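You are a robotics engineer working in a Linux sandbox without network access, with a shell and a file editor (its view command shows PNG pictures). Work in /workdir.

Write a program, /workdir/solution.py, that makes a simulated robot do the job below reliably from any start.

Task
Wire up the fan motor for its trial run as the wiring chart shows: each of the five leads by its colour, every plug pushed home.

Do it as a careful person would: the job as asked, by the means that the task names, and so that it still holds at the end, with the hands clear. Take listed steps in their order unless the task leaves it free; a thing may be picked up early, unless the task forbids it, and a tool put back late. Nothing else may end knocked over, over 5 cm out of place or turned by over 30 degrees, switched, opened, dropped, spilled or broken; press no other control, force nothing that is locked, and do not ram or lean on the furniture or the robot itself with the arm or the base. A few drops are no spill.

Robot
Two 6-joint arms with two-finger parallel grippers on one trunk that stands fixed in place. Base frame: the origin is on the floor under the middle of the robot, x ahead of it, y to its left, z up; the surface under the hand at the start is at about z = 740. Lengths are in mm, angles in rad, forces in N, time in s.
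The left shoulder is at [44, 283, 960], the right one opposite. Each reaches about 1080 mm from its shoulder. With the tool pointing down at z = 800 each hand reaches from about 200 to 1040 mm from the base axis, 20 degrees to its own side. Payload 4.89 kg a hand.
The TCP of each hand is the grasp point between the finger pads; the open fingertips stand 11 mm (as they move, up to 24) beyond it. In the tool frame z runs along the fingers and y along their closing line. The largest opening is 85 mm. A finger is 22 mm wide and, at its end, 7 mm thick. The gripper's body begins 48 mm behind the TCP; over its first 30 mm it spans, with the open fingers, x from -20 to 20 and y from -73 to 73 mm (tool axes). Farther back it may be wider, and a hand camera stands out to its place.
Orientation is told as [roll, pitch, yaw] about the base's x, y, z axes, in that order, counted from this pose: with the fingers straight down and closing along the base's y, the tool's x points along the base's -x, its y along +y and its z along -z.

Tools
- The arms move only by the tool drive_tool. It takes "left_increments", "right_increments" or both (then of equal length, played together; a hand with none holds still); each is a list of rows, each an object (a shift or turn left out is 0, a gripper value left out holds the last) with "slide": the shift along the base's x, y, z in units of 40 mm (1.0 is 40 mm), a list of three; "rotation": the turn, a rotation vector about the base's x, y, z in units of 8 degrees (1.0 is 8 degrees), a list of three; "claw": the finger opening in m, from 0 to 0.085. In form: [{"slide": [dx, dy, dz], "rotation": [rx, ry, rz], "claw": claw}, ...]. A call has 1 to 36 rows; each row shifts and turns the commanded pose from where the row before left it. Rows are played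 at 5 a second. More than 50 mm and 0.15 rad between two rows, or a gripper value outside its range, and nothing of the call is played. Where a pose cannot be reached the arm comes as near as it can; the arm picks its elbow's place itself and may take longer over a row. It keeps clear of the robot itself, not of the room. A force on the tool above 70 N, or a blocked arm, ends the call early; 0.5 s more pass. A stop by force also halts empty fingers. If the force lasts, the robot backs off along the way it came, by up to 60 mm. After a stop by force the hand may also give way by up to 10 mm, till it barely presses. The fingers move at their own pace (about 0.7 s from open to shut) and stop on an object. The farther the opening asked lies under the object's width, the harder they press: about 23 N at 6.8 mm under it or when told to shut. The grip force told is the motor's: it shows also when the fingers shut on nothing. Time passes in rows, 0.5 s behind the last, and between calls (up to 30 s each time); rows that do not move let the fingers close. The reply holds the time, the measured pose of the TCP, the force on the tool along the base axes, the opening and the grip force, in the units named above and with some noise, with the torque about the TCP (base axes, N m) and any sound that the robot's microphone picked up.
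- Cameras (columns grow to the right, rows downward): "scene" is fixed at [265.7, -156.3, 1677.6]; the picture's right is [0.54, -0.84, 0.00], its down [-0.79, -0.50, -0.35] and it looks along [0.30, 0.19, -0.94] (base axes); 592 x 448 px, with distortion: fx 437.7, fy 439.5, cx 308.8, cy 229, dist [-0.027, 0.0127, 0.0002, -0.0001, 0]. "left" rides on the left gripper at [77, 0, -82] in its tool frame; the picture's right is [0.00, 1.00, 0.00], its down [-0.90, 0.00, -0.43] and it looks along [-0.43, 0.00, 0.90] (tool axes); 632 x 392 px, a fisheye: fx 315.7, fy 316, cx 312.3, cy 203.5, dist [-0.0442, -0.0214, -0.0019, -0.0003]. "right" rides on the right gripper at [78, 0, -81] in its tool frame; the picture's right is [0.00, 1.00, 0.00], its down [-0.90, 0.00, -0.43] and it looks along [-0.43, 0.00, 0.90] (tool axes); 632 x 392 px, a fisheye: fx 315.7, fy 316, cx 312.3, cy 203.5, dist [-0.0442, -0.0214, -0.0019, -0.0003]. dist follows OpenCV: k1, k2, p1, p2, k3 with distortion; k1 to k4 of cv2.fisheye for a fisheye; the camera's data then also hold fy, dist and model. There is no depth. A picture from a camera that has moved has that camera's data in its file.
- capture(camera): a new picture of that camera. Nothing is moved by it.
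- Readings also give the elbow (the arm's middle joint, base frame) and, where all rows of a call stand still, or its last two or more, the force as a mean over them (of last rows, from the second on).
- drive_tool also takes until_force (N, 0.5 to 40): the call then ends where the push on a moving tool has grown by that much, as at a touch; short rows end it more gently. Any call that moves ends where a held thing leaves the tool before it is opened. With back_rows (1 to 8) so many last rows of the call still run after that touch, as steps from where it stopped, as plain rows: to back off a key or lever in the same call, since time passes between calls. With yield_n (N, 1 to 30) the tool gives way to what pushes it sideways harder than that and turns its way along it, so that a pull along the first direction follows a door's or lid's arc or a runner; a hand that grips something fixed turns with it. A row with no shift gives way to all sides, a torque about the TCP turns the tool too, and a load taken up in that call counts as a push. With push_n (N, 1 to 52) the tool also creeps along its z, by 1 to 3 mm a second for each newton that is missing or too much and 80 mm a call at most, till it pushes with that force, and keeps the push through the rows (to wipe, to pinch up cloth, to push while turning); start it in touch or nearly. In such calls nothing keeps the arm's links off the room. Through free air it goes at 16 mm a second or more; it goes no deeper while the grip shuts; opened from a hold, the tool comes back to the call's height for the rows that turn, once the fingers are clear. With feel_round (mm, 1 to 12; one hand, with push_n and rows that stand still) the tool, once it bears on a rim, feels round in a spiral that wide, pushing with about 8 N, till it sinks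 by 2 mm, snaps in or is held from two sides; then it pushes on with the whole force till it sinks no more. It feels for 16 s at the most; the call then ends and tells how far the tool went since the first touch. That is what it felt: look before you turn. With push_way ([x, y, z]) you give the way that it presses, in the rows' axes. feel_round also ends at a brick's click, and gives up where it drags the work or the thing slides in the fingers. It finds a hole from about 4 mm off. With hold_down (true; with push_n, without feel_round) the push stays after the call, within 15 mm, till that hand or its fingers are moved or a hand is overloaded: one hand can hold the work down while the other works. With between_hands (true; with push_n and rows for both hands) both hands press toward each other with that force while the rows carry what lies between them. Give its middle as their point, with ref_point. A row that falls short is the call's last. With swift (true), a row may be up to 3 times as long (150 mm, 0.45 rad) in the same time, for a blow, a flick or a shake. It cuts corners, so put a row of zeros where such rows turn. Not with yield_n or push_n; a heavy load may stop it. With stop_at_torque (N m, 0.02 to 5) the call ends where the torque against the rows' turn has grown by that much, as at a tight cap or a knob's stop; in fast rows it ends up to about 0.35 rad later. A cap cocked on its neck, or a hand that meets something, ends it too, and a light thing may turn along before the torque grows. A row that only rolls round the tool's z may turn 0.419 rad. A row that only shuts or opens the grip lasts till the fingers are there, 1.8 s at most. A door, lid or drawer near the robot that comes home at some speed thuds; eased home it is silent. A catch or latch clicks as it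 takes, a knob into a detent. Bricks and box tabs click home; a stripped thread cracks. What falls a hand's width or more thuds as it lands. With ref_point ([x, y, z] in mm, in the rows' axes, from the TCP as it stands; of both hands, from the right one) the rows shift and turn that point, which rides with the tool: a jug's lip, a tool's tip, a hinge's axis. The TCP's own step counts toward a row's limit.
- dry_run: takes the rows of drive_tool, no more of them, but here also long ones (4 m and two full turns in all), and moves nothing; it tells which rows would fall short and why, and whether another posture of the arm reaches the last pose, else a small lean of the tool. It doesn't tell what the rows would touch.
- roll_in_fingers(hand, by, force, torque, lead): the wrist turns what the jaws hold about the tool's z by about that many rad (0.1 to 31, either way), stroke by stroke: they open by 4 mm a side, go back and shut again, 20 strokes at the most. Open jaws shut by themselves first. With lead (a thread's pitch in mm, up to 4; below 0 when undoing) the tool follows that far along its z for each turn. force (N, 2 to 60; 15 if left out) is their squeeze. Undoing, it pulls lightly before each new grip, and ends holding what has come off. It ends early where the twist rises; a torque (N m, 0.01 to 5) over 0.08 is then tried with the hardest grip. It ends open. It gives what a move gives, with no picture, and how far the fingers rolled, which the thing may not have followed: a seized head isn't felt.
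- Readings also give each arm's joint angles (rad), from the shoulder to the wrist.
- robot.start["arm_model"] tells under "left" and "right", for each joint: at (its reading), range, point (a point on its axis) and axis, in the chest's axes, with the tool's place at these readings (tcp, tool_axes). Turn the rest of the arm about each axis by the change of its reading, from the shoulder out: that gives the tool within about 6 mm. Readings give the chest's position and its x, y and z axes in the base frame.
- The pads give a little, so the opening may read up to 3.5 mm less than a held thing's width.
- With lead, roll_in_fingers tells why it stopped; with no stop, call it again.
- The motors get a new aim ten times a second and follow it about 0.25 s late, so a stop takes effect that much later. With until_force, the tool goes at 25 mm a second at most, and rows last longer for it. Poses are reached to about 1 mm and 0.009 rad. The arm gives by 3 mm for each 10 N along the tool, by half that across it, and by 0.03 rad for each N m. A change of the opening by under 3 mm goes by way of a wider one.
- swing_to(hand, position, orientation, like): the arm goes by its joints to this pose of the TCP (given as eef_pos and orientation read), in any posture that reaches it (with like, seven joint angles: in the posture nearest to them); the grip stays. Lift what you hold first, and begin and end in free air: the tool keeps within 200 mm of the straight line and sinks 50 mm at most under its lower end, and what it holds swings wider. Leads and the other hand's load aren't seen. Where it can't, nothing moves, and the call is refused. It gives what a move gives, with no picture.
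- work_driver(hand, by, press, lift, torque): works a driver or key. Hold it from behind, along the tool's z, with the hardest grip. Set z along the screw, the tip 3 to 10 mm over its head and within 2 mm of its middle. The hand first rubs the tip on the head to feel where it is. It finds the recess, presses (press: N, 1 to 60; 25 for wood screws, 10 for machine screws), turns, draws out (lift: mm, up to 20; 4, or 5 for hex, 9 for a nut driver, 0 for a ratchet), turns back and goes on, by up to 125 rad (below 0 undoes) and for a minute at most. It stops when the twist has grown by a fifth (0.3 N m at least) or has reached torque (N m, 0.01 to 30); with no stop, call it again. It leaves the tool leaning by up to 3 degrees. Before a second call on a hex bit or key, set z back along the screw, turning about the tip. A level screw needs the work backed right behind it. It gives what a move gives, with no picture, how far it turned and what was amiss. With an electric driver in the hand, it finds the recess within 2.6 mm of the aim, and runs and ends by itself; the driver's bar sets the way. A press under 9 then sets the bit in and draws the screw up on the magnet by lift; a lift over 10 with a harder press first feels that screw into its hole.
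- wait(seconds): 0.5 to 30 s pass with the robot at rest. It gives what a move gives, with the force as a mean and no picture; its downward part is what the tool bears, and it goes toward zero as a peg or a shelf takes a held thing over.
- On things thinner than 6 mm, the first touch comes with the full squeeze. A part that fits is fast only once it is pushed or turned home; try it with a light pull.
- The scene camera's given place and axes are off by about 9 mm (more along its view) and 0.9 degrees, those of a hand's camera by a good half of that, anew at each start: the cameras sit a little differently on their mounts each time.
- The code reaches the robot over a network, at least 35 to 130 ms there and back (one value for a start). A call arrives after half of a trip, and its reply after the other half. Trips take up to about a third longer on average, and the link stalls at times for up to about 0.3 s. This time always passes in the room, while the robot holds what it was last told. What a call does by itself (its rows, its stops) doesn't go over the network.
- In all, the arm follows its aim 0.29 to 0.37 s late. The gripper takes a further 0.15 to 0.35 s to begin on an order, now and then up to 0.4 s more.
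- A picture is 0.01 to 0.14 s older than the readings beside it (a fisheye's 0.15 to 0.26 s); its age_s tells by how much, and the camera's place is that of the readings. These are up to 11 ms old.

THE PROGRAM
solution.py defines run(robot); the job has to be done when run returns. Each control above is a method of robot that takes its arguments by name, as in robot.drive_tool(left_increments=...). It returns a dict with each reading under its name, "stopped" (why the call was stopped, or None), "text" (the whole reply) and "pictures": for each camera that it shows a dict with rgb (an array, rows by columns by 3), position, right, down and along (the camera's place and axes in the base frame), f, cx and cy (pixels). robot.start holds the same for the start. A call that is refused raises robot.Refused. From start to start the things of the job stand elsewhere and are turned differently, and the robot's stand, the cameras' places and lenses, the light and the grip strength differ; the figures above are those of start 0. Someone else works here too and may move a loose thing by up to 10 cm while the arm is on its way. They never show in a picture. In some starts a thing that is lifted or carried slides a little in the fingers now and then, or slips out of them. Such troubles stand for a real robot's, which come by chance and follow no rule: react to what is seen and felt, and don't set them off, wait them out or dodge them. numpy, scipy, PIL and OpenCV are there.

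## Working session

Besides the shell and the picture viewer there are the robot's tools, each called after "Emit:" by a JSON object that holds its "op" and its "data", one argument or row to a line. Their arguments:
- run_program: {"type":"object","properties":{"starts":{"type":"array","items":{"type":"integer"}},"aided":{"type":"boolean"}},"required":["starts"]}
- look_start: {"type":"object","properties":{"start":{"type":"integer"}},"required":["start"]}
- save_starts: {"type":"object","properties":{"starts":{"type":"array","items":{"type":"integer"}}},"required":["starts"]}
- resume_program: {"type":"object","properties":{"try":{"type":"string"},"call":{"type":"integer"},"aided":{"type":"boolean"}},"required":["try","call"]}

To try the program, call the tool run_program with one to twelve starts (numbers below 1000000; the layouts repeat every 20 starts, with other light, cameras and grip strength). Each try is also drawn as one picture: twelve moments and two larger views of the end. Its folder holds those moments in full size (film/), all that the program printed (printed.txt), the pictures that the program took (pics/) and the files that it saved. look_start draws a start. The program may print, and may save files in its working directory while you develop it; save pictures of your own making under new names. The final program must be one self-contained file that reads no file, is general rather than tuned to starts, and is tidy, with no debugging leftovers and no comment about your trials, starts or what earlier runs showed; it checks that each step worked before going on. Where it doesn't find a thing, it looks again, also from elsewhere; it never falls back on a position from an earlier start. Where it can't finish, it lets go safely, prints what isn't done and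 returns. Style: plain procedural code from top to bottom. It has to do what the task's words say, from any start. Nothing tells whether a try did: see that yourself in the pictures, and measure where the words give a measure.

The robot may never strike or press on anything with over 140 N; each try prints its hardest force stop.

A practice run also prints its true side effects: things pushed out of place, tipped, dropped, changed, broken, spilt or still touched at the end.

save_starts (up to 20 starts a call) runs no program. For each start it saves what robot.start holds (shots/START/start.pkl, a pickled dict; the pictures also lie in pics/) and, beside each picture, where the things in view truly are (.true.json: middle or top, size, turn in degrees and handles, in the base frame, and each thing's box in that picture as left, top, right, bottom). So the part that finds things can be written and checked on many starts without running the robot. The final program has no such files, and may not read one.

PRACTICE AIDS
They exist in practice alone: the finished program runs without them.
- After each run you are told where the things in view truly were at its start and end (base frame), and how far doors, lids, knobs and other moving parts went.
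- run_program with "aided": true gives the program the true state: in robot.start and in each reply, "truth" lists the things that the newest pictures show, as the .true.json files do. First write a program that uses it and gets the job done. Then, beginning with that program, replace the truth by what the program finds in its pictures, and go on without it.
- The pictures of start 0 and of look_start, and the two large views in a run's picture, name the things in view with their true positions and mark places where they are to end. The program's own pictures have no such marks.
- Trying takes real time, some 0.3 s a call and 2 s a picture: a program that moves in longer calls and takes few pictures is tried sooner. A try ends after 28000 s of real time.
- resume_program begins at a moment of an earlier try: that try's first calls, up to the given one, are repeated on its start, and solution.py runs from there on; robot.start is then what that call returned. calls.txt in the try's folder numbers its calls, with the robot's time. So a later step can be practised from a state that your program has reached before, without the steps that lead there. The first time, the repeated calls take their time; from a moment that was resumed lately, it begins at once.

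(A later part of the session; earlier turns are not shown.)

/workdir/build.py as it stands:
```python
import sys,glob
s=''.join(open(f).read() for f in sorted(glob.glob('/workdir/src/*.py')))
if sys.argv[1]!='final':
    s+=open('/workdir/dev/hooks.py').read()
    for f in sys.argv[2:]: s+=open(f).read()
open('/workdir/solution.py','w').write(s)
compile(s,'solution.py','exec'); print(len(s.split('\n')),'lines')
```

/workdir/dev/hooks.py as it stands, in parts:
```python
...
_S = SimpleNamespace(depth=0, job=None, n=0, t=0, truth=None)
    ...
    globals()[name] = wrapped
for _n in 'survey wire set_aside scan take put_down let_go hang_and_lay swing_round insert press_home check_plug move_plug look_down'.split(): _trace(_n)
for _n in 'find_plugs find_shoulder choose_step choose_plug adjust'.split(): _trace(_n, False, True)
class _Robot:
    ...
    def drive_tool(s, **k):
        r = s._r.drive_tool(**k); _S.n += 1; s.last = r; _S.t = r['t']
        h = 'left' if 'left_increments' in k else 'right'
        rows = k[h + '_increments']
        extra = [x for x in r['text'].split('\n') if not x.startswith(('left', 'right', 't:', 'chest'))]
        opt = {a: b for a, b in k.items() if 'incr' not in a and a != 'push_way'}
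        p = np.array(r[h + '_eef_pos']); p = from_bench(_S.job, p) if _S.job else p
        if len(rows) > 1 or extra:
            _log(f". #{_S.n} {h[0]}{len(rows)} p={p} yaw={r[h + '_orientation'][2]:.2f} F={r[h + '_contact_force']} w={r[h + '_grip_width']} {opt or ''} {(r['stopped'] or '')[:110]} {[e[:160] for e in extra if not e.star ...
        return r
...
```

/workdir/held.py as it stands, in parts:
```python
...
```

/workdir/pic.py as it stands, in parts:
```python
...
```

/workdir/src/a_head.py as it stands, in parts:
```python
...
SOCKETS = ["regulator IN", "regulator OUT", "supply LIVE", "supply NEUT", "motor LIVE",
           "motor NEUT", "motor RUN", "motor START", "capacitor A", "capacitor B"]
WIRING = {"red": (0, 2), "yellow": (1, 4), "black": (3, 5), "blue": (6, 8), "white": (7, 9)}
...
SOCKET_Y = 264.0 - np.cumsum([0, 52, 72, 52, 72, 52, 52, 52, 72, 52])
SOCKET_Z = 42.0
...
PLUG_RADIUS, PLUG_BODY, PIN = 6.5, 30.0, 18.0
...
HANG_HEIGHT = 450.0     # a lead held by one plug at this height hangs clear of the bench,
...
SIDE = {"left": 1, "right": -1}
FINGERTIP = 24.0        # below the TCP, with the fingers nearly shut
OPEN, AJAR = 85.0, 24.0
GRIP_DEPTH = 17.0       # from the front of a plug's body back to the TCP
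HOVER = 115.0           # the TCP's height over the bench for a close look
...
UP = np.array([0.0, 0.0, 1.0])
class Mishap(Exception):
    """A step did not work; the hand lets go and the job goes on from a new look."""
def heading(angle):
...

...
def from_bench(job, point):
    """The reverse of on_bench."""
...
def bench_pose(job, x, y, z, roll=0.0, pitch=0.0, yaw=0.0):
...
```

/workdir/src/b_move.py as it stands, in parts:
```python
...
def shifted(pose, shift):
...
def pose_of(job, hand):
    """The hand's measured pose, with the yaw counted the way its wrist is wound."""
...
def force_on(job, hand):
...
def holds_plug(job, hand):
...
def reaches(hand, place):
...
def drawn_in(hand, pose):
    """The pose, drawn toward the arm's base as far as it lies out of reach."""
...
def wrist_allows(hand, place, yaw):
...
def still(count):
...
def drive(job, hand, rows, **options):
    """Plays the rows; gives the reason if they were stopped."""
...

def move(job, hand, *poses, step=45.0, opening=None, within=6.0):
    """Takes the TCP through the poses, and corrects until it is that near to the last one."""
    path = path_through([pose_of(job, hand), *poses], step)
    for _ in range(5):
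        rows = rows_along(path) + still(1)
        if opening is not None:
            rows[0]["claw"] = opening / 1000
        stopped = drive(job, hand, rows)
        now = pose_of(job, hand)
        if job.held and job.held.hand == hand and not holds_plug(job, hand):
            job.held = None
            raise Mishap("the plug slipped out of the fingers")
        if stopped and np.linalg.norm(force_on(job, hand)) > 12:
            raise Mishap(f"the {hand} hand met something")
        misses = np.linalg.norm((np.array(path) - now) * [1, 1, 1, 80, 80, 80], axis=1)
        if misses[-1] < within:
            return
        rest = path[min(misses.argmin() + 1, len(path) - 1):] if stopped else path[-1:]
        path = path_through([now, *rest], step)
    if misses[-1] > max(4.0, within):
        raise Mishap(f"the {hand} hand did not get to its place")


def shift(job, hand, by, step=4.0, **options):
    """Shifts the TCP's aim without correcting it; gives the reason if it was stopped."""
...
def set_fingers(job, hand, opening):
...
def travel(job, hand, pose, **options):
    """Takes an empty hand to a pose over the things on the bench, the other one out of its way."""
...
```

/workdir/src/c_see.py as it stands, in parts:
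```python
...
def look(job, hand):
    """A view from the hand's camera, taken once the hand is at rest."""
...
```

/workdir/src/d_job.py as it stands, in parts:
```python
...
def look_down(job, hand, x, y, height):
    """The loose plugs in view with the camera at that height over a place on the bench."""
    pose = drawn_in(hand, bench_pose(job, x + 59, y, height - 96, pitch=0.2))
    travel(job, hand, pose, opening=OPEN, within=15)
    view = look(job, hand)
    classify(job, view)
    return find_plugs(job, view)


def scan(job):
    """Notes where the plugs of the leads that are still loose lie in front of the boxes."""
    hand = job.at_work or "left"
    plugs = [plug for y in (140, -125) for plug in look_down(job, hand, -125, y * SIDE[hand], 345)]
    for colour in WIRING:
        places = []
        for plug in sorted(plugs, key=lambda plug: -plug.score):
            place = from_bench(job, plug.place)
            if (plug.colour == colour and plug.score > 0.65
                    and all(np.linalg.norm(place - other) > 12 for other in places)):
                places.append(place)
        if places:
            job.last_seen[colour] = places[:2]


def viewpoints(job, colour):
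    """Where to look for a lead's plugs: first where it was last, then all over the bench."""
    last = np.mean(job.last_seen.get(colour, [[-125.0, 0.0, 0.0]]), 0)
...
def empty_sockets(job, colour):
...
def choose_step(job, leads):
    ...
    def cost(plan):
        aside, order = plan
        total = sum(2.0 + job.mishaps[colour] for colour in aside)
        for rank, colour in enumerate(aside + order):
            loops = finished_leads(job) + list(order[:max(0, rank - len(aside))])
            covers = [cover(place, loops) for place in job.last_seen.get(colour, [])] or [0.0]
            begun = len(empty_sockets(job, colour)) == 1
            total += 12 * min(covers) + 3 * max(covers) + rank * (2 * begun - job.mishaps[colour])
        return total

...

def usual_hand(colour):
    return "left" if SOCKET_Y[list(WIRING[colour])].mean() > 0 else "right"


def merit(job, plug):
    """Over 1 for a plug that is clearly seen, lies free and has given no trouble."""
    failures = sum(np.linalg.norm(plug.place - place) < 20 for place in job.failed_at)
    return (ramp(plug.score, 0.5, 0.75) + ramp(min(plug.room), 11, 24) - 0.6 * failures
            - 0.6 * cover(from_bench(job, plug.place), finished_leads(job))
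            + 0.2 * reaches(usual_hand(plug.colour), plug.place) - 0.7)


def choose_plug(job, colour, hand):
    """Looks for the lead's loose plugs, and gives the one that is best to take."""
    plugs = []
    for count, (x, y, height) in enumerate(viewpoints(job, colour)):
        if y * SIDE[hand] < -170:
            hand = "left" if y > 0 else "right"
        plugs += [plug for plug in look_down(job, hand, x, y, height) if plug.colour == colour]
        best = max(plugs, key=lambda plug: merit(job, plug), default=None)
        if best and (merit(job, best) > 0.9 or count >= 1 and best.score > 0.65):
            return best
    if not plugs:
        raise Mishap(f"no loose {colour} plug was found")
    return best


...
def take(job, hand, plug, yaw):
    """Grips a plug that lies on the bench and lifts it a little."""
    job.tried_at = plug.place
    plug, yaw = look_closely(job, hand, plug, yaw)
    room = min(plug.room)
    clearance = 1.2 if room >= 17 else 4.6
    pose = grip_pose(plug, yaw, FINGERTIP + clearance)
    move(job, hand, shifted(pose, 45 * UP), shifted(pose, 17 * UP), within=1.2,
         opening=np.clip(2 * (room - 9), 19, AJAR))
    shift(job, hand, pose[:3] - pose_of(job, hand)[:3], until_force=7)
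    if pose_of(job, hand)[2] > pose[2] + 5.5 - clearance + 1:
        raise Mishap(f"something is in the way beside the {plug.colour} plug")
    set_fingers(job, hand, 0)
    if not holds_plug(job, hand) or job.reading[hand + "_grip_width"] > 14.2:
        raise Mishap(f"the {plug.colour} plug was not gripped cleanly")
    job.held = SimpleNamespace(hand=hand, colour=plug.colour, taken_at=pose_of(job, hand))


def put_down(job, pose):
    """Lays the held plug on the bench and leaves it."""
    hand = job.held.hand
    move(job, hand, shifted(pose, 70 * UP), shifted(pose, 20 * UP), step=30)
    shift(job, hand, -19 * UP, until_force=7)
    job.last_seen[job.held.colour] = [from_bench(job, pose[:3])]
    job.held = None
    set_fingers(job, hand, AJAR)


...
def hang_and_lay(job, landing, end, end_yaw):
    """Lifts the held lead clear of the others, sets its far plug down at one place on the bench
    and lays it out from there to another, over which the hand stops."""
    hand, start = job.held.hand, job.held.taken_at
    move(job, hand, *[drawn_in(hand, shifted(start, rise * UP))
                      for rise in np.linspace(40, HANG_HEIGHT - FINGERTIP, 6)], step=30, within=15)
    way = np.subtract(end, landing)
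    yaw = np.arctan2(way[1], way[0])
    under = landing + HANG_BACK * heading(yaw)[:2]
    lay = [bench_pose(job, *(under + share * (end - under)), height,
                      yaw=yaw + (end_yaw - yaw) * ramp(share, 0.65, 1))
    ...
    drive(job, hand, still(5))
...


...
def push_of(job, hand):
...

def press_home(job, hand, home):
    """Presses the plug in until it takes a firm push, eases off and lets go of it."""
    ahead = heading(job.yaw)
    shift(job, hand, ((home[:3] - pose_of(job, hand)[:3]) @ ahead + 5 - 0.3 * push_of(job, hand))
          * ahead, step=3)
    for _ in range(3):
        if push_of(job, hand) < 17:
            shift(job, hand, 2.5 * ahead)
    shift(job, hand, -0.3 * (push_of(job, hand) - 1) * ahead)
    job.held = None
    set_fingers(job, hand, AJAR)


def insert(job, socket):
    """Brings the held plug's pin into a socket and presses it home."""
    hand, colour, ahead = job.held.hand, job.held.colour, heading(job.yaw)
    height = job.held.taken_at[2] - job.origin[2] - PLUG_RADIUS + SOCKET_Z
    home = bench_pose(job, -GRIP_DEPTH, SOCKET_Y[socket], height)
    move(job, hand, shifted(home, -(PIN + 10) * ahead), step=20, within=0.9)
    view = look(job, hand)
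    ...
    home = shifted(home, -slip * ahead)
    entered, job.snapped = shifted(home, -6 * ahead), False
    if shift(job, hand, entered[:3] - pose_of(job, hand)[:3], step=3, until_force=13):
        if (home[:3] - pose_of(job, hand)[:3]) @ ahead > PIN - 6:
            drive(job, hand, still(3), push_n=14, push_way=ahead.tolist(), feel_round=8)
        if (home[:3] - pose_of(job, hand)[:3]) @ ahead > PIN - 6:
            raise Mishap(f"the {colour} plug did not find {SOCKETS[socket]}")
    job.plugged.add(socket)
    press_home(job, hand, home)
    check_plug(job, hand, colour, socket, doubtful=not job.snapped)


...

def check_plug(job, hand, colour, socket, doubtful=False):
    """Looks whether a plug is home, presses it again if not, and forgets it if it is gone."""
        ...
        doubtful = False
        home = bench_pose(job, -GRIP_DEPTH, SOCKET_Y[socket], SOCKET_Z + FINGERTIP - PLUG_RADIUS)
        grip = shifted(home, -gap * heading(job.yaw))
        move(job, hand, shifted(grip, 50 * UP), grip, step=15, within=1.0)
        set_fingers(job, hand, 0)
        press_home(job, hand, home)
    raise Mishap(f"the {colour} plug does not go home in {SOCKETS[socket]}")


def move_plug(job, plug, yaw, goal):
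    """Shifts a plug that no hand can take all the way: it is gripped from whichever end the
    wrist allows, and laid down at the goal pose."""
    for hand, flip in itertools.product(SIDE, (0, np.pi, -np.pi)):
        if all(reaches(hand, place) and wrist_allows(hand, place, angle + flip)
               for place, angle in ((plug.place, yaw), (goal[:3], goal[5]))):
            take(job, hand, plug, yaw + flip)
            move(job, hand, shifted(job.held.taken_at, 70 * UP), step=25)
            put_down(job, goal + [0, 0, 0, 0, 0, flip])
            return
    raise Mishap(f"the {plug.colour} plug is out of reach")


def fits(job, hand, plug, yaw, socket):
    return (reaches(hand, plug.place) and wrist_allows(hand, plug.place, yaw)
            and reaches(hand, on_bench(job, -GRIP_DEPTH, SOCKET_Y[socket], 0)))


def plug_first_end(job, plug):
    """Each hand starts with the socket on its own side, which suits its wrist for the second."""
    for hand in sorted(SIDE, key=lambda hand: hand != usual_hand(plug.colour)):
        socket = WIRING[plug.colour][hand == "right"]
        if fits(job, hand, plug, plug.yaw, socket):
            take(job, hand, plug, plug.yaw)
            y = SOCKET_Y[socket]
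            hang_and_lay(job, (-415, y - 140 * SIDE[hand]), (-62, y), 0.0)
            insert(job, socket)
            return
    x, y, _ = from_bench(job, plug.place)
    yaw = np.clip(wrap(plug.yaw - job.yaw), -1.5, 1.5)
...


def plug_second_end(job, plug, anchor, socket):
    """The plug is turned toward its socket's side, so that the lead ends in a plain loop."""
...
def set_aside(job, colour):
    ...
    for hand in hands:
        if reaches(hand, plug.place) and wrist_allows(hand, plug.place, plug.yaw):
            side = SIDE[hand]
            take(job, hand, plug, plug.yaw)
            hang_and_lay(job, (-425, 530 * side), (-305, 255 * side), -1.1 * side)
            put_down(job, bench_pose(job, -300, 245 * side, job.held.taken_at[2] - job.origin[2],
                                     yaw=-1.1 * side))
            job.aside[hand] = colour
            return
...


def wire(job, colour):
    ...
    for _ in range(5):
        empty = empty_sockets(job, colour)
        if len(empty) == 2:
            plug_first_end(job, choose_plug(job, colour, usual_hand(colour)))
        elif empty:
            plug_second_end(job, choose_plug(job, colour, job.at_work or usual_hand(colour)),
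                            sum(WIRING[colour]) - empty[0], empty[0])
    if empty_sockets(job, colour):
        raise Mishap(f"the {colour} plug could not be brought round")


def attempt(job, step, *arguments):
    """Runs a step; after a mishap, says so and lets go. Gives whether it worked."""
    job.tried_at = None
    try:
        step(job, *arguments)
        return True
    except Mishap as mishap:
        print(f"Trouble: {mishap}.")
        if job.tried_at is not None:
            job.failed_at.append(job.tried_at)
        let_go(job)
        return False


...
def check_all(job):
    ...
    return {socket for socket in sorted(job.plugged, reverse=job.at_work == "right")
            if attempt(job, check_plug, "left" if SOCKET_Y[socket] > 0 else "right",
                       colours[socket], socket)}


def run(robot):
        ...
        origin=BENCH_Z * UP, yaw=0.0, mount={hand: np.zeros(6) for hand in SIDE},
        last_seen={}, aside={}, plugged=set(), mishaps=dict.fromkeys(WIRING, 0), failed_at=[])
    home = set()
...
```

View /workdir/v/a.png

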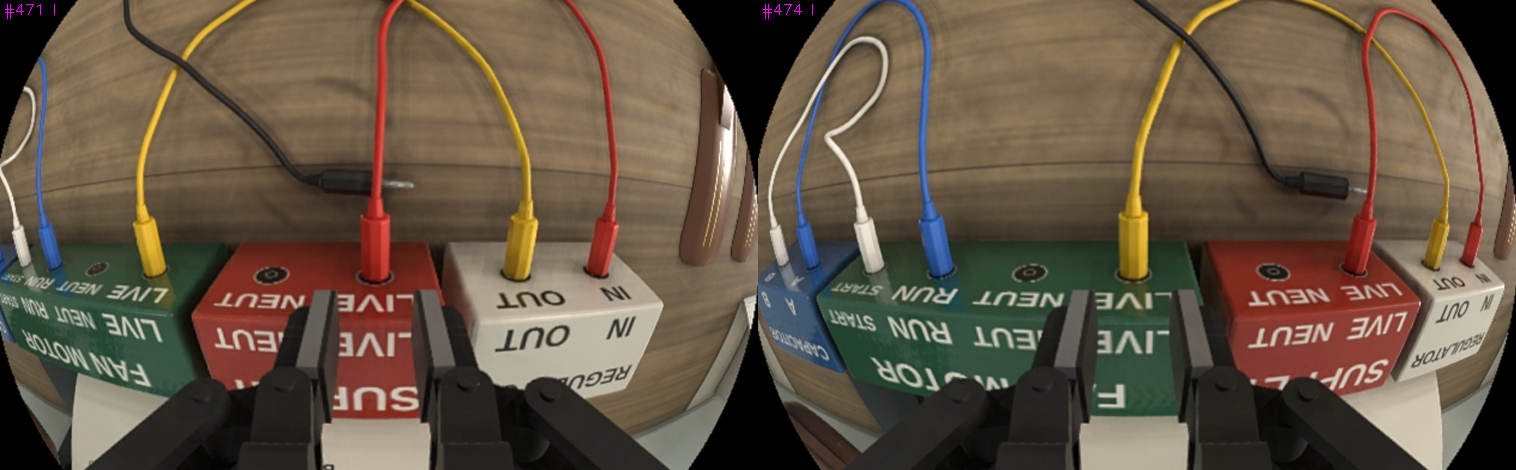

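```bash
cd /workdir && cp -r src src_007 && python3 - <<'E'
import re
def sub(path, old, new):
    s=open(path).read(); assert s.count(old)==1,(path,old,s.count(old)); open(path,'w').write(s.replace(old,new))
B='src/b_move.py'; D='src/d_job.py'
sub(B,'''def move(job, hand, *poses, step=45.0, opening=None, within=6.0):''','''def move(job, hand, *poses, step=45.0, opening=None, within=6.0, **options):''')
sub(B,'''        stopped = drive(job, hand, rows)
        now = pose_of(job, hand)
        if job.held and job.held.hand == hand and not holds_plug(job, hand):
            job.held = None
            raise Mishap("the plug slipped out of the fingers")
        if stopped and np.linalg.norm(force_on(job, hand)) > 12:
            raise Mishap(f"the {hand} hand met something")
''','''        stopped = drive(job, hand, rows, **options)
        now = pose_of(job, hand)
        if job.held and not holds_plug(job, hand):
            raise Mishap(f"the {job.held.colour} plug slipped out of the fingers")
        if "force" in (stopped or "") or np.linalg.norm(force_on(job, hand)) > 15:
            raise Mishap(f"the {hand} hand met something")
''')
sub(D,'''opening=OPEN, within=15)
    view = look(job, hand)''','''opening=OPEN, within=80)
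    view = look(job, hand)''')
sub(D,'''            begun = len(empty_sockets(job, colour)) == 1
            total += 12 * min(covers) + 3 * max(covers) + rank * (2 * begun - job.mishaps[colour])
''','''            begun = len(empty_sockets(job, colour)) == 1 or job.mishaps[colour] == 1
            total += (12 * min(covers) + 3 * max(covers)
                      + rank * (2 * begun - job.mishaps[colour] // 2))
''')
sub(D,'''        places = []
        for plug in sorted(plugs, key=lambda plug: -plug.score):
            place = from_bench(job, plug.place)
            if (plug.colour == colour and plug.score > 0.65
                    and all(np.linalg.norm(place - other) > 12 for other in places)):
                places.append(place)
        if places:
            job.last_seen[colour] = places[:2]
''','''        if places := clear_places(plug for plug in plugs if plug.colour == colour):
            job.last_seen[colour] = [from_bench(job, place) for place in places[:2]]
''')
sub(D,'''def scan(job):''','''def clear_places(plugs):
    """The different places at which these plugs were clearly seen, the clearest first."""
    places = []
    for plug in sorted(plugs, key=lambda plug: -plug.score):
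        if plug.score > 0.65 and all(np.linalg.norm(plug.place - other) > 12 for other in places):
            places.append(plug.place)
    return places


def scan(job):''')
sub(D,'''def choose_plug(job, colour, hand):
    """Looks for the lead's loose plugs, and gives the one that is best to take."""
    plugs = []
    for count, (x, y, height) in enumerate(viewpoints(job, colour)):
        if y * SIDE[hand] < -170:
            hand = "left" if y > 0 else "right"
        plugs += [plug for plug in look_down(job, hand, x, y, height) if plug.colour == colour]
        best = max(plugs, key=lambda plug: merit(job, plug), default=None)
        if best and (merit(job, best) > 0.9 or count >= 1 and best.score > 0.65):
            return best
    if not plugs:
        raise Mishap(f"no loose {colour} plug was found")
    return best
''','''def clear_of_boxes(job, plug):
    """Whether the gripper's knuckles pass the boxes on the way down to this plug."""
    turn = plug.yaw - job.yaw
    return from_bench(job, plug.place)[0] < -58 * abs(np.sin(turn)) - 14 * abs(np.cos(turn))


def choose_plug(job, colour, hand):
    """Looks for the lead's loose plugs; gives the one that is best to take, or None."""
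    plugs = []
    for count, (x, y, height) in enumerate(viewpoints(job, colour)):
        if y * SIDE[hand] < -170:
            hand = "left" if y > 0 else "right"
        plugs += [plug for plug in look_down(job, hand, x, y, height) if plug.colour == colour]
        best = max((plug for plug in plugs if clear_of_boxes(job, plug)),
                   key=lambda plug: merit(job, plug), default=None)
        all_seen = len(clear_places(plugs)) >= len(empty_sockets(job, colour))
        if count and all_seen or best and merit(job, best) > (0.9 if count < 2 else 0.3):
            break
    return best
''')
sub(D,'''    move(job, hand, shifted(pose, 45 * UP), shifted(pose, 17 * UP), within=1.2,
         opening=np.clip(2 * (room - 9), 19, AJAR))
''','''    move(job, hand, shifted(pose, 60 * UP), shifted(pose, 17 * UP), step=10, within=1.2,
         opening=np.clip(2 * (room - 9), 19, AJAR), until_force=10)
''')
sub(D,'''    """Grips a plug that lies on the bench and lifts it a little."""''','''    """Grips a plug that lies on the bench."""''')
sub(D,'''def put_down(job, pose):
    """Lays the held plug on the bench and leaves it."""
    hand = job.held.hand
    move(job, hand, shifted(pose, 70 * UP), shifted(pose, 20 * UP), step=30)
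    shift(job, hand, -19 * UP, until_force=7)
    job.last_seen[job.held.colour] = [from_bench(job, pose[:3])]
    job.held = None
    set_fingers(job, hand, AJAR)
''','''def put_down(job, held, pose):
    """Lays a held plug on the bench and leaves it."""
    move(job, held.hand, shifted(pose, 70 * UP), shifted(pose, 35 * UP), step=30)
    shift(job, held.hand, -34 * UP, until_force=7)
    job.last_seen[held.colour] = [from_bench(job, pose[:3])]
    job.held = None
    set_fingers(job, held.hand, AJAR)
''')
sub(D,'''    hand = job.at_work
    if hand is None:
        return
    try:
        if job.held:
            now = pose_of(job, hand)
            if now[2] < job.origin[2] + HOVER:
                move(job, hand, shifted(now, -20 * heading(job.yaw)),
                     shifted(now, 60 * UP - 30 * heading(job.yaw)), step=20, within=15)
            put_down(job, job.held.taken_at)
    except Mishap as mishap:
        print(f"Could not put the plug back: {mishap}.")
    job.held = None
    set_fingers(job, hand, AJAR)
''','''    hand, held, job.held = job.at_work, job.held, None
    if hand is None:
        return
    try:
        if held and job.reading[hand + "_grip_width"] > 2:
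            now, back = pose_of(job, hand), -heading(job.yaw)
            if now[2] < job.origin[2] + HOVER:
                move(job, hand, shifted(now, 22 * back), shifted(now, 30 * back + 60 * UP),
                     step=15, within=15)
            put_down(job, held, held.taken_at)
    except Mishap as mishap:
        print(f"Could not put the plug back: {mishap}.")
    set_fingers(job, hand, AJAR)
''')
sub(D,'''    hand, start = job.held.hand, job.held.taken_at
    move(job, hand, *[drawn_in(hand, shifted(start, rise * UP))
                      for rise in np.linspace(40, HANG_HEIGHT - FINGERTIP, 6)], step=30, within=15)
''','''    hand = job.held.hand
    start = pose_of(job, hand)
    move(job, hand, *[drawn_in(hand, shifted(start, rise * UP)) for rise in
                      np.linspace(40, job.origin[2] + HANG_HEIGHT - start[2], 6)], step=30, within=15)
''')
sub(D,'''    """Presses the plug in until it takes a firm push, eases off and lets go of it."""''','''    """Presses the plug in until it takes a firm push, and eases off."""''')
sub(D,'''    shift(job, hand, -0.3 * (push_of(job, hand) - 1) * ahead)
    job.held = None
    set_fingers(job, hand, AJAR)
''','''    shift(job, hand, -0.3 * (push_of(job, hand) - 1) * ahead)
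''')
sub(D,'''    entered, job.snapped = shifted(home, -6 * ahead), False
    if shift(job, hand, entered[:3] - pose_of(job, hand)[:3], step=3, until_force=13):
        if (home[:3] - pose_of(job, hand)[:3]) @ ahead > PIN - 6:
            drive(job, hand, still(3), push_n=14, push_way=ahead.tolist(), feel_round=8)
        if (home[:3] - pose_of(job, hand)[:3]) @ ahead > PIN - 6:
            raise Mishap(f"the {colour} plug did not find {SOCKETS[socket]}")
    job.plugged.add(socket)
    press_home(job, hand, home)
    check_plug(job, hand, colour, socket, doubtful=not job.snapped)
''','''    job.snapped = False
    shift(job, hand, home[:3] - 6 * ahead - pose_of(job, hand)[:3], step=3, until_force=13)
    if way_left(job, hand, home) > PIN - 6 and socket in job.missed:
        drive(job, hand, still(3), push_n=12, push_way=ahead.tolist(), feel_round=6)
    if way_left(job, hand, home) > PIN - 6:
        job.missed.add(socket)
        raise Mishap(f"the {colour} plug did not find {SOCKETS[socket]}")
    press_home(job, hand, home)
    if not job.snapped:
        shift(job, hand, -2 * ahead)
        if push_of(job, hand) > -3:
            raise Mishap(f"the {colour} plug is not fast in {SOCKETS[socket]}")
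    job.held = None
    job.plugged.add(socket)
    set_fingers(job, hand, AJAR)
    check_plug(job, hand, colour, socket, doubtful=not job.snapped)
''')
sub(D,'''def press_home(job, hand, home):''','''def way_left(job, hand, home):
    return (home[:3] - pose_of(job, hand)[:3]) @ heading(job.yaw)


def press_home(job, hand, home):''')
sub(D,'''    shift(job, hand, ((home[:3] - pose_of(job, hand)[:3]) @ ahead + 5 - 0.3 * push_of(job, hand))
          * ahead, step=3)
''','''    shift(job, hand, (way_left(job, hand, home) + 5 - 0.3 * push_of(job, hand)) * ahead, step=3)
''')
sub(D,'''        home = bench_pose(job, -GRIP_DEPTH, SOCKET_Y[socket], SOCKET_Z + FINGERTIP - PLUG_RADIUS)
        grip = shifted(home, -gap * heading(job.yaw))
        move(job, hand, shifted(grip, 50 * UP), grip, step=15, within=1.0)
        set_fingers(job, hand, 0)
        press_home(job, hand, home)
''','''        press_home(job, hand, grip_in_socket(job, hand, socket, gap))
        set_fingers(job, hand, AJAR)
''')
sub(D,'''def check_plug(job, hand, colour, socket, doubtful=False):''','''def grip_in_socket(job, hand, socket, gap):
    """Grips a plug that stands that far out of its socket; gives the hand's pose for home."""
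    home = bench_pose(job, -GRIP_DEPTH, SOCKET_Y[socket], SOCKET_Z + FINGERTIP - PLUG_RADIUS)
    grip = shifted(home, -gap * heading(job.yaw))
    travel(job, hand, shifted(grip, 55 * UP), opening=AJAR, within=3)
    move(job, hand, grip, step=10, within=1.0, until_force=10)
    set_fingers(job, hand, 0)
    if not holds_plug(job, hand):
        raise Mishap(f"the plug in {SOCKETS[socket]} was not gripped")
    return home


def check_plug(job, hand, colour, socket, doubtful=False):''')
sub(D,'''            put_down(job, goal + [0, 0, 0, 0, 0, flip])''','''            put_down(job, job.held, goal + [0, 0, 0, 0, 0, flip])''')
sub(D,'''def plug_first_end(job, plug):
    """Each hand starts with the socket on its own side, which suits its wrist for the second."""
    for hand in sorted(SIDE, key=lambda hand: hand != usual_hand(plug.colour)):
        socket = WIRING[plug.colour][hand == "right"]
        if fits(job, hand, plug, plug.yaw, socket):
            take(job, hand, plug, plug.yaw)
            y = SOCKET_Y[socket]
            hang_and_lay(job, (-415, y - 140 * SIDE[hand]), (-62, y), 0.0)
            insert(job, socket)
            return
''','''def first_socket(colour, hand):
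    """Each hand starts with the socket on its own side, which suits its wrist for the second."""
    return WIRING[colour][hand == "right"]


def lay_and_insert(job):
    socket = first_socket(job.held.colour, job.held.hand)
    y = SOCKET_Y[socket]
    hang_and_lay(job, (-415, y - 140 * SIDE[job.held.hand]), (-62, y), 0.0)
    insert(job, socket)


def plug_first_end(job, plug):
    """Lays the lead out from this plug, or first brings the plug where a hand can do that."""
    for hand in sorted(SIDE, key=lambda hand: hand != usual_hand(plug.colour)):
        if fits(job, hand, plug, plug.yaw, first_socket(plug.colour, hand)):
            take(job, hand, plug, plug.yaw)
            lay_and_insert(job)
            return
''')
sub(D,'''    move_plug(job, plug, yaw, goal)

''','''    move_plug(job, plug, yaw, goal)


def lay_anew(job, colour, socket):
    """Gets at a far plug that cannot be taken where it is, by unplugging the lead's other end."""
    hand = hand_at(socket)
    check_plug(job, hand, colour, socket)
    grip_in_socket(job, hand, socket, 0.0)
    shift(job, hand, -(PIN + 14) * heading(job.yaw), step=3)
    if not holds_plug(job, hand):
        raise Mishap(f"the {colour} plug did not come out of {SOCKETS[socket]}")
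    job.plugged.discard(socket)
    job.held = SimpleNamespace(hand=hand, colour=colour,
                               taken_at=bench_pose(job, -260, SOCKET_Y[socket], FINGERTIP))
    lay_and_insert(job)

''')
sub(D,'''def usual_hand(colour):''','''def hand_at(socket):
    return "left" if SOCKET_Y[socket] > 0 else "right"


def usual_hand(colour):''')
sub(D,'''        if reaches(hand, plug.place) and wrist_allows(hand, plug.place, plug.yaw):
            side''','''        if plug and reaches(hand, plug.place) and wrist_allows(hand, plug.place, plug.yaw):
            side''')
sub(D,'''            put_down(job, bench_pose(job, -300, 245 * side, job.held.taken_at[2] - job.origin[2],
                                     yaw=-1.1 * side))
''','''            height = job.held.taken_at[2] - job.origin[2]
            put_down(job, job.held, bench_pose(job, -300, 245 * side, height, yaw=-1.1 * side))
''')
sub(D,'''        empty = empty_sockets(job, colour)
        if len(empty) == 2:
            plug_first_end(job, choose_plug(job, colour, usual_hand(colour)))
        elif empty:
            plug_second_end(job, choose_plug(job, colour, job.at_work or usual_hand(colour)),
                            sum(WIRING[colour]) - empty[0], empty[0])
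    if empty_sockets(job, colour):
        raise Mishap(f"the {colour} plug could not be brought round")
''','''        empty = empty_sockets(job, colour)
        if len(empty) == 2:
            plug = choose_plug(job, colour, usual_hand(colour))
            if plug is None:
                raise Mishap(f"no {colour} plug was found that can be taken")
            plug_first_end(job, plug)
        elif empty:
            plug = choose_plug(job, colour, job.at_work or usual_hand(colour))
            anchor = sum(WIRING[colour]) - empty[0]
            if plug and merit(job, plug) > 0.2:
                plug_second_end(job, plug, anchor, empty[0])
            else:
                lay_anew(job, colour, anchor)
    if empty_sockets(job, colour):
        raise Mishap(f"the {colour} plug could not be brought round")
''')
sub(D,'''            if attempt(job, check_plug, "left" if SOCKET_Y[socket] > 0 else "right",
                       colours[socket], socket)}''','''            if attempt(job, check_plug, hand_at(socket), colours[socket], socket)}''')
sub(D,'''        last_seen={}, aside={}, plugged=set(), mishaps=dict.fromkeys(WIRING, 0), failed_at=[])''','''        last_seen={}, aside={}, plugged=set(), missed=set(), failed_at=[],
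        mishaps=dict.fromkeys(WIRING, 0))''')
sub('dev/hooks.py',"move_plug look_down","move_plug look_down lay_anew grip_in_socket")
sub('dev/hooks.py',"if not x.startswith(('left', 'right', 't:', 'chest'))]","if not x.startswith(('left', 'right', 't:', 'chest', 'stops so far'))]")
E
python3 build.py dev; cat > lg <<'E'
#!/bin/bash
# lg RUN from to [width]
awk -v a=$2 -v b=$3 '{ if (match($0,/#[0-9]+/)) n=substr($0,RSTART+1,RLENGTH-1)+0; if (n>=a && n<=b) print }' /workdir/runs/$1/log.txt | sed 's/  */ /g' | cut -c1-${4:-170}
E
chmod +x lg; ./lg 007_start0 100 106
```

```text
1069 lines
 . #100 r3 p=[ -16.2 -211.7 61.1] yaw=0.00 F=[0.5, 0.7, 0.1] w=24.0 
 > check_plug right blue 8 #100 t=181.2
 . #101 r4 p=[ -20.3 -211.9 126.1] yaw=0.00 F=[-0.6, -0.1, 0.5] w=24.0 
 = find_shoulder -0.50
 > look_down right -345.28 -99.65 290 #103 t=183.8
 . #104 r8 p=[-285.5 -99.8 192.8] yaw=0.00 F=[0.2, 0.2, -0.3] w=84.7 
 = find_plugs [<yellow [-272.7 -255.8] 29d s0.92 r30/30> <blue [-334.8 -90.1] 145d s0.99 r30/30>]
 = choose_plug <blue [-334.8 -90.1] 145d s0.99 r30/30>
 > take right <blue [-334.8 -90.1] 145d s0.99 r30/30> 2.53 #106 t=187.3
```

```bash
cd /workdir && python3 - <<'E'
def sub(path, old, new):
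    s=open(path).read(); assert s.count(old)==1,(path,old,s.count(old)); open(path,'w').write(s.replace(old,new))
D='src/d_job.py'
sub(D,"for place in job.failed_at)","for place in job.failed_at[plug.colour])")
sub(D,"    job.tried_at = plug.place\n","    job.tried = plug\n")
sub(D,"    job.tried_at = None\n","    job.tried = None\n")
sub(D,'''        if job.tried_at is not None:
            job.failed_at.append(job.tried_at)
''','''        if job.tried:
            job.failed_at[job.tried.colour].append(job.tried.place)
''')
sub(D,'''missed=set(), failed_at=[],
        mishaps=dict.fromkeys(WIRING, 0))''','''missed=set(), tried=None,
        failed_at={colour: [] for colour in WIRING}, mishaps=dict.fromkeys(WIRING, 0))''')
sub(D,'''    job.plugged.discard(socket)
    job.held = Simple''','''    job.plugged.discard(socket)
    job.failed_at[colour].clear()
    job.held = Simple''')
E
cat > mkres.py <<'E'
# mkres.py RUN n at_work "python body lines"  -> dev build that resumes with the job state of that moment
import sys,json,subprocess,textwrap
run,n,hand,body=sys.argv[1],int(sys.argv[2]),sys.argv[3],sys.argv[4]
V=[json.loads(l) for l in open(f'/workdir/runs/{run}/views.jsonl')]
v=[x for x in V if x['n']<=n][-1]; mount={h:[x for x in V if x['hand']==h][-1]['mount'] for h in ('left','right')}
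open('/workdir/dev/res.py','w').write(f'''
def _run(robot):
    _S.n = {n}
    job = SimpleNamespace(robot=robot, reading=robot.start, snapped=False, at_work={hand!r}, held=None,
        origin=np.array({v['origin']}), yaw={v['yaw']}, mount={{h: np.array(m) for h, m in {mount}.items()}},
        last_seen={{}}, aside={{}}, plugged=set({v['plugged']}), missed=set(), tried=None,
        failed_at={{colour: [] for colour in WIRING}}, mishaps=dict.fromkeys(WIRING, 0))
    _S.job = job
'''+textwrap.indent(body,'    ')+'\n')
subprocess.run(['python3','/workdir/build.py','dev','/workdir/dev/res.py'])
E
python3 mkres.py 007_start0 103 right 'attempt(job, lay_anew, "blue", 8)
attempt(job, wire, "blue")'
```

```text
1080 lines
```

Emit:
{"op": "resume_program", "data": {
  "try": "007_start0",
  "call": 103,
  "aided": true
}}

```text
start 0: the program ran to its end; ended at 268 s after 49 calls; force stops 0; side effects: none; picture: runs/008_start0/film.png
truly, at the start (base frame, mm): red lead middle [524.0, 96.0, 744.0]; red plug middle [632.0, 139.0, 746.0], turned -84.0 degrees; red plug middle [625.0, 84.0, 746.0], turned -76.0 degrees; yellow lead middle [512.0, -82.0, 743.0]; yellow plug middle [623.0, -82.0, 746.0], turned -105.0 degrees; yellow plug middle [609.0, -136.0, 746.0], turned -105.0 degrees; black lead middle [502.0, 244.0, 743.0]; black plug middle [603.0, 288.0, 746.0], turned -81.0 degrees; black plug middle [612.0, 233.0, 746.0], turned -81.0 degrees; blue lead middle [481.0, -227.0, 743.0]; blue plug middle [585.0, -189.0, 746.0], turned -84.0 degrees; blue plug middle [590.0, -244.0, 746.0], turned -84.0 degrees; white lead middle [564.0, 15.0, 744.0]; white plug middle [667.0, 50.0, 746.0], turned -86.0 degrees; white plug middle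 [675.0, -6.0, 746.0], turned -86.0 degrees; wound stator middle [550.0, -445.0, 811.0], turned -90.0 degrees
truly, at the end (base frame, mm): red lead middle [426.0, 403.0, 743.0]; red plug middle [421.0, 245.0, 747.0], turned -175.0 degrees; red plug middle [299.0, 495.0, 746.0], turned 60.0 degrees; yellow lead middle [318.0, -346.0, 743.0]; yellow plug middle [449.0, -250.0, 747.0], turned -59.0 degrees; yellow plug middle [317.0, -512.0, 746.0], turned -175.0 degrees; black lead middle [503.0, 246.0, 743.0]; black plug middle [606.0, 288.0, 746.0], turned -84.0 degrees; black plug middle [612.0, 233.0, 746.0], turned -81.0 degrees; blue lead middle [606.0, -145.0, 760.0]; blue plug middle [709.0, -82.0, 782.0], turned -90.0 degrees; blue plug middle [709.0, -206.0, 782.0], turned -90.0 degrees; white lead middle [574.0, 61.0, 743.0]; white plug middle [675.0, 53.0, 746.0], turned -111.0 degrees; white plug middle [675.0, -3.0, 746.0], turned -112.0 degrees; wiring chart middle [896.0, 83.0, 873.0], turned -89.0 degrees
sim 268.0 real 167 calls 152
```

```bash
cd /workdir && ./lg 008_start0 100 160 150 | grep -v " r1 "
```

```text
> lay_anew blue 8 #103 t=0
 > check_plug right blue 8 #103 t=0
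 . #104 r2 p=[ -20.1 -212.2 125.6] yaw=0.01 F=[-0.6, 0.1, 0.4] w=24.1 
 = find_shoulder -0.25
 > grip_in_socket right 8 0.00 #106 t=183.9
 . #107 r2 p=[ -17.1 -211.5 113.6] yaw=-0.01 F=[0.0, 0.5, 0.4] w=24.1 
 . #108 r7 p=[ -16.9 -212.7 60.3] yaw=0.01 F=[-0.5, 0.3, -0.3] w=24.1 {'until_force': 10} 
 . #109 r2 p=[ -16.8 -212.9 59.2] yaw=0.01 F=[0.4, 0.1, -1.1] w=24.1 {'until_force': 10} 
 . #110 r2 p=[ -16.8 -211.2 59. ] yaw=-0.01 F=[0.0, -0.1, -0.6] w=24.1 {'until_force': 10} 
 . #111 r2 p=[ -17.5 -211.5 59.9] yaw=0.00 F=[0.6, 0.7, -0.5] w=24.1 {'until_force': 10} 
 . #112 r3 p=[ -17.5 -211.8 59.9] yaw=0.00 F=[0.3, -2.1, 0.1] w=12.9 
 . #113 r12 p=[ -49.4 -211.8 59.9] yaw=0.00 F=[0.3, -0.4, 0.2] w=12.9 ['heard: pop']
 > hang_and_lay [-415 -72.00] [-62 -212.00] 0.00 #113 t=197.1
 . #114 r18 p=[ -49.3 -212.1 449. ] yaw=0.00 F=[0.4, -0.8, -0.5] w=12.9 
 . #115 r12 p=[-344.4 -99.7 450.5] yaw=-0.37 F=[-0.4, 0.3, -0.4] w=12.9 
 . #116 r5 p=[-344.3 -99.8 450.6] yaw=-0.37 F=[-0.1, 0.1, -0.1] w=12.9 
 . #117 r26 p=[ -62.8 -211.3 105.7] yaw=0.00 F=[0.0, 0.4, 0.4] w=12.9 
 > insert 8 #117 t=212.4
 . #118 r4 p=[ -44.9 -212. 59.3] yaw=0.00 F=[0.4, -0.2, 0.2] w=12.9 
 T held [ 5.7 -0.4 -18.7] -90.0 90
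 = find_shoulder -0.25
 . #121 r9 p=[ -23.9 -212.3 60.1] yaw=0.00 F=[-3.9, -0.4, 3.6] w=12.9 {'until_force': 13} 
 > press_home right [ 703.4 -205.6 799.8 0. 0. 0. ] #121 t=217.7
 . #122 r5 p=[ -17.1 -212.3 59.9] yaw=0.00 F=[-18.5, -1.5, 6.3] w=12.9 ['heard: snap']
 . #123 r3 p=[ -17.3 -212.4 59.6] yaw=0.00 F=[0.0, -0.2, 2.0] w=12.9 
 . #124 r3 p=[ -17.1 -212.2 58.9] yaw=0.00 F=[0.4, 0.7, 0.3] w=24.1 
 > check_plug right blue 8 #124 t=222.6
 . #125 r4 p=[ -18.8 -212.1 125.5] yaw=0.00 F=[0.2, -0.1, 1.1] w=24.1 
 = find_shoulder -0.25
> wire blue #127 t=225.1
 > look_down right -345.28 -99.65 290 #127 t=225.1
 . #128 r8 p=[-288.5 -99. 195.2] yaw=-0.00 F=[-0.1, -0.4, 0.1] w=85.1 
 = find_plugs [<yellow [-274.8 -257.9] 34d s0.93 r30/30> <blue [-332.3 -86.1] 145d s0.97 r30/30>]
 = choose_plug <blue [-332.3 -86.1] 145d s0.97 r30/30>
 > take right <blue [-332.3 -86.1] 145d s0.97 r30/30> 2.53 #130 t=228.6
 . #131 r20 p=[-340. -79.9 113.8] yaw=2.53 F=[0.2, 0.2, 0.5] w=24.4 
 = find_plugs [<blue [-333.4 -86. ] 144d s1.00 r30/30>]
 . #134 r10 p=[-332.2 -87.9 42.6] yaw=2.51 F=[-0.5, -0.2, -0.4] w=24.4 {'until_force': 10} 
 . #135 r6 p=[-332.2 -86.7 25. ] yaw=2.51 F=[-0.2, -0.6, -0.3] w=24.4 {'until_force': 7} 
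 . #136 r3 p=[-332.2 -86.7 25. ] yaw=2.51 F=[-0.1, -0.5, -0.1] w=12.8 
 > swing_round 8 [660.1 -81.7 845.3 0. 0. 0. ] #136 t=243.4
 . #137 r23 p=[-60.3 -88.7 104.5] yaw=0.01 F=[-0.5, -0.9, 0.3] w=13.2 
 > insert 6 #137 t=248.8
 . #138 r4 p=[-44.4 -89. 60.5] yaw=-0.00 F=[0.7, 1.0, -0.6] w=12.6 
 . #139 r2 p=[-45.3 -87.5 60.3] yaw=-0.00 F=[0.0, 0.4, -0.6] w=12.6 
 . #140 r2 p=[-45.3 -87.4 60.2] yaw=0.01 F=[-0.1, 0.6, -0.8] w=12.6 
 . #141 r2 p=[-44.7 -88.3 61.5] yaw=-0.00 F=[0.1, 0.4, -0.5] w=12.6 
 . #142 r2 p=[-45. -88.2 60.4] yaw=0.01 F=[0.5, -0.3, 0.1] w=12.6 
 T held [ 5.9 -0.3 -18.6] -89.0 90
 = find_shoulder 0.00
 . #145 r9 p=[-23.2 -88.4 60.4] yaw=0.00 F=[-3.7, -2.7, 1.6] w=12.6 {'until_force': 13} 
 > press_home right [703.1 -81.6 800.8 0. 0. 0. ] #145 t=258.7
 . #146 r5 p=[-16.4 -88.4 60.5] yaw=0.00 F=[-13.8, -2.7, 5.5] w=12.6 ['heard: snap']
 . #147 r2 p=[-16.1 -88.2 60.3] yaw=0.00 F=[-20.4, -3.5, 5.2] w=12.6 
 . #148 r3 p=[-16.3 -88.3 60. ] yaw=0.00 F=[-3.3, -2.4, 0.3] w=12.6 
 . #149 r3 p=[-16.3 -88.3 60.1] yaw=0.00 F=[-0.2, 0.1, 0.8] w=24.1 
 > check_plug right blue 6 #149 t=265.4
 . #150 r4 p=[-18.4 -87.2 125.1] yaw=0.00 F=[0.4, 0.5, -0.2] w=24.1 
 = find_shoulder -0.25
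origin [720.1 6.4 740.3] 0.0006093356458077559 {'left': array([ 0.3, 2.3, 6.1, -0.7, 0.3, -0.4]), 'right': array([ 5.6, 7.1, 0.3, 1.1, -0.5, -0.6])}
```

```bash
cd /workdir && python3 build.py dev
```

```text
1070 lines
```

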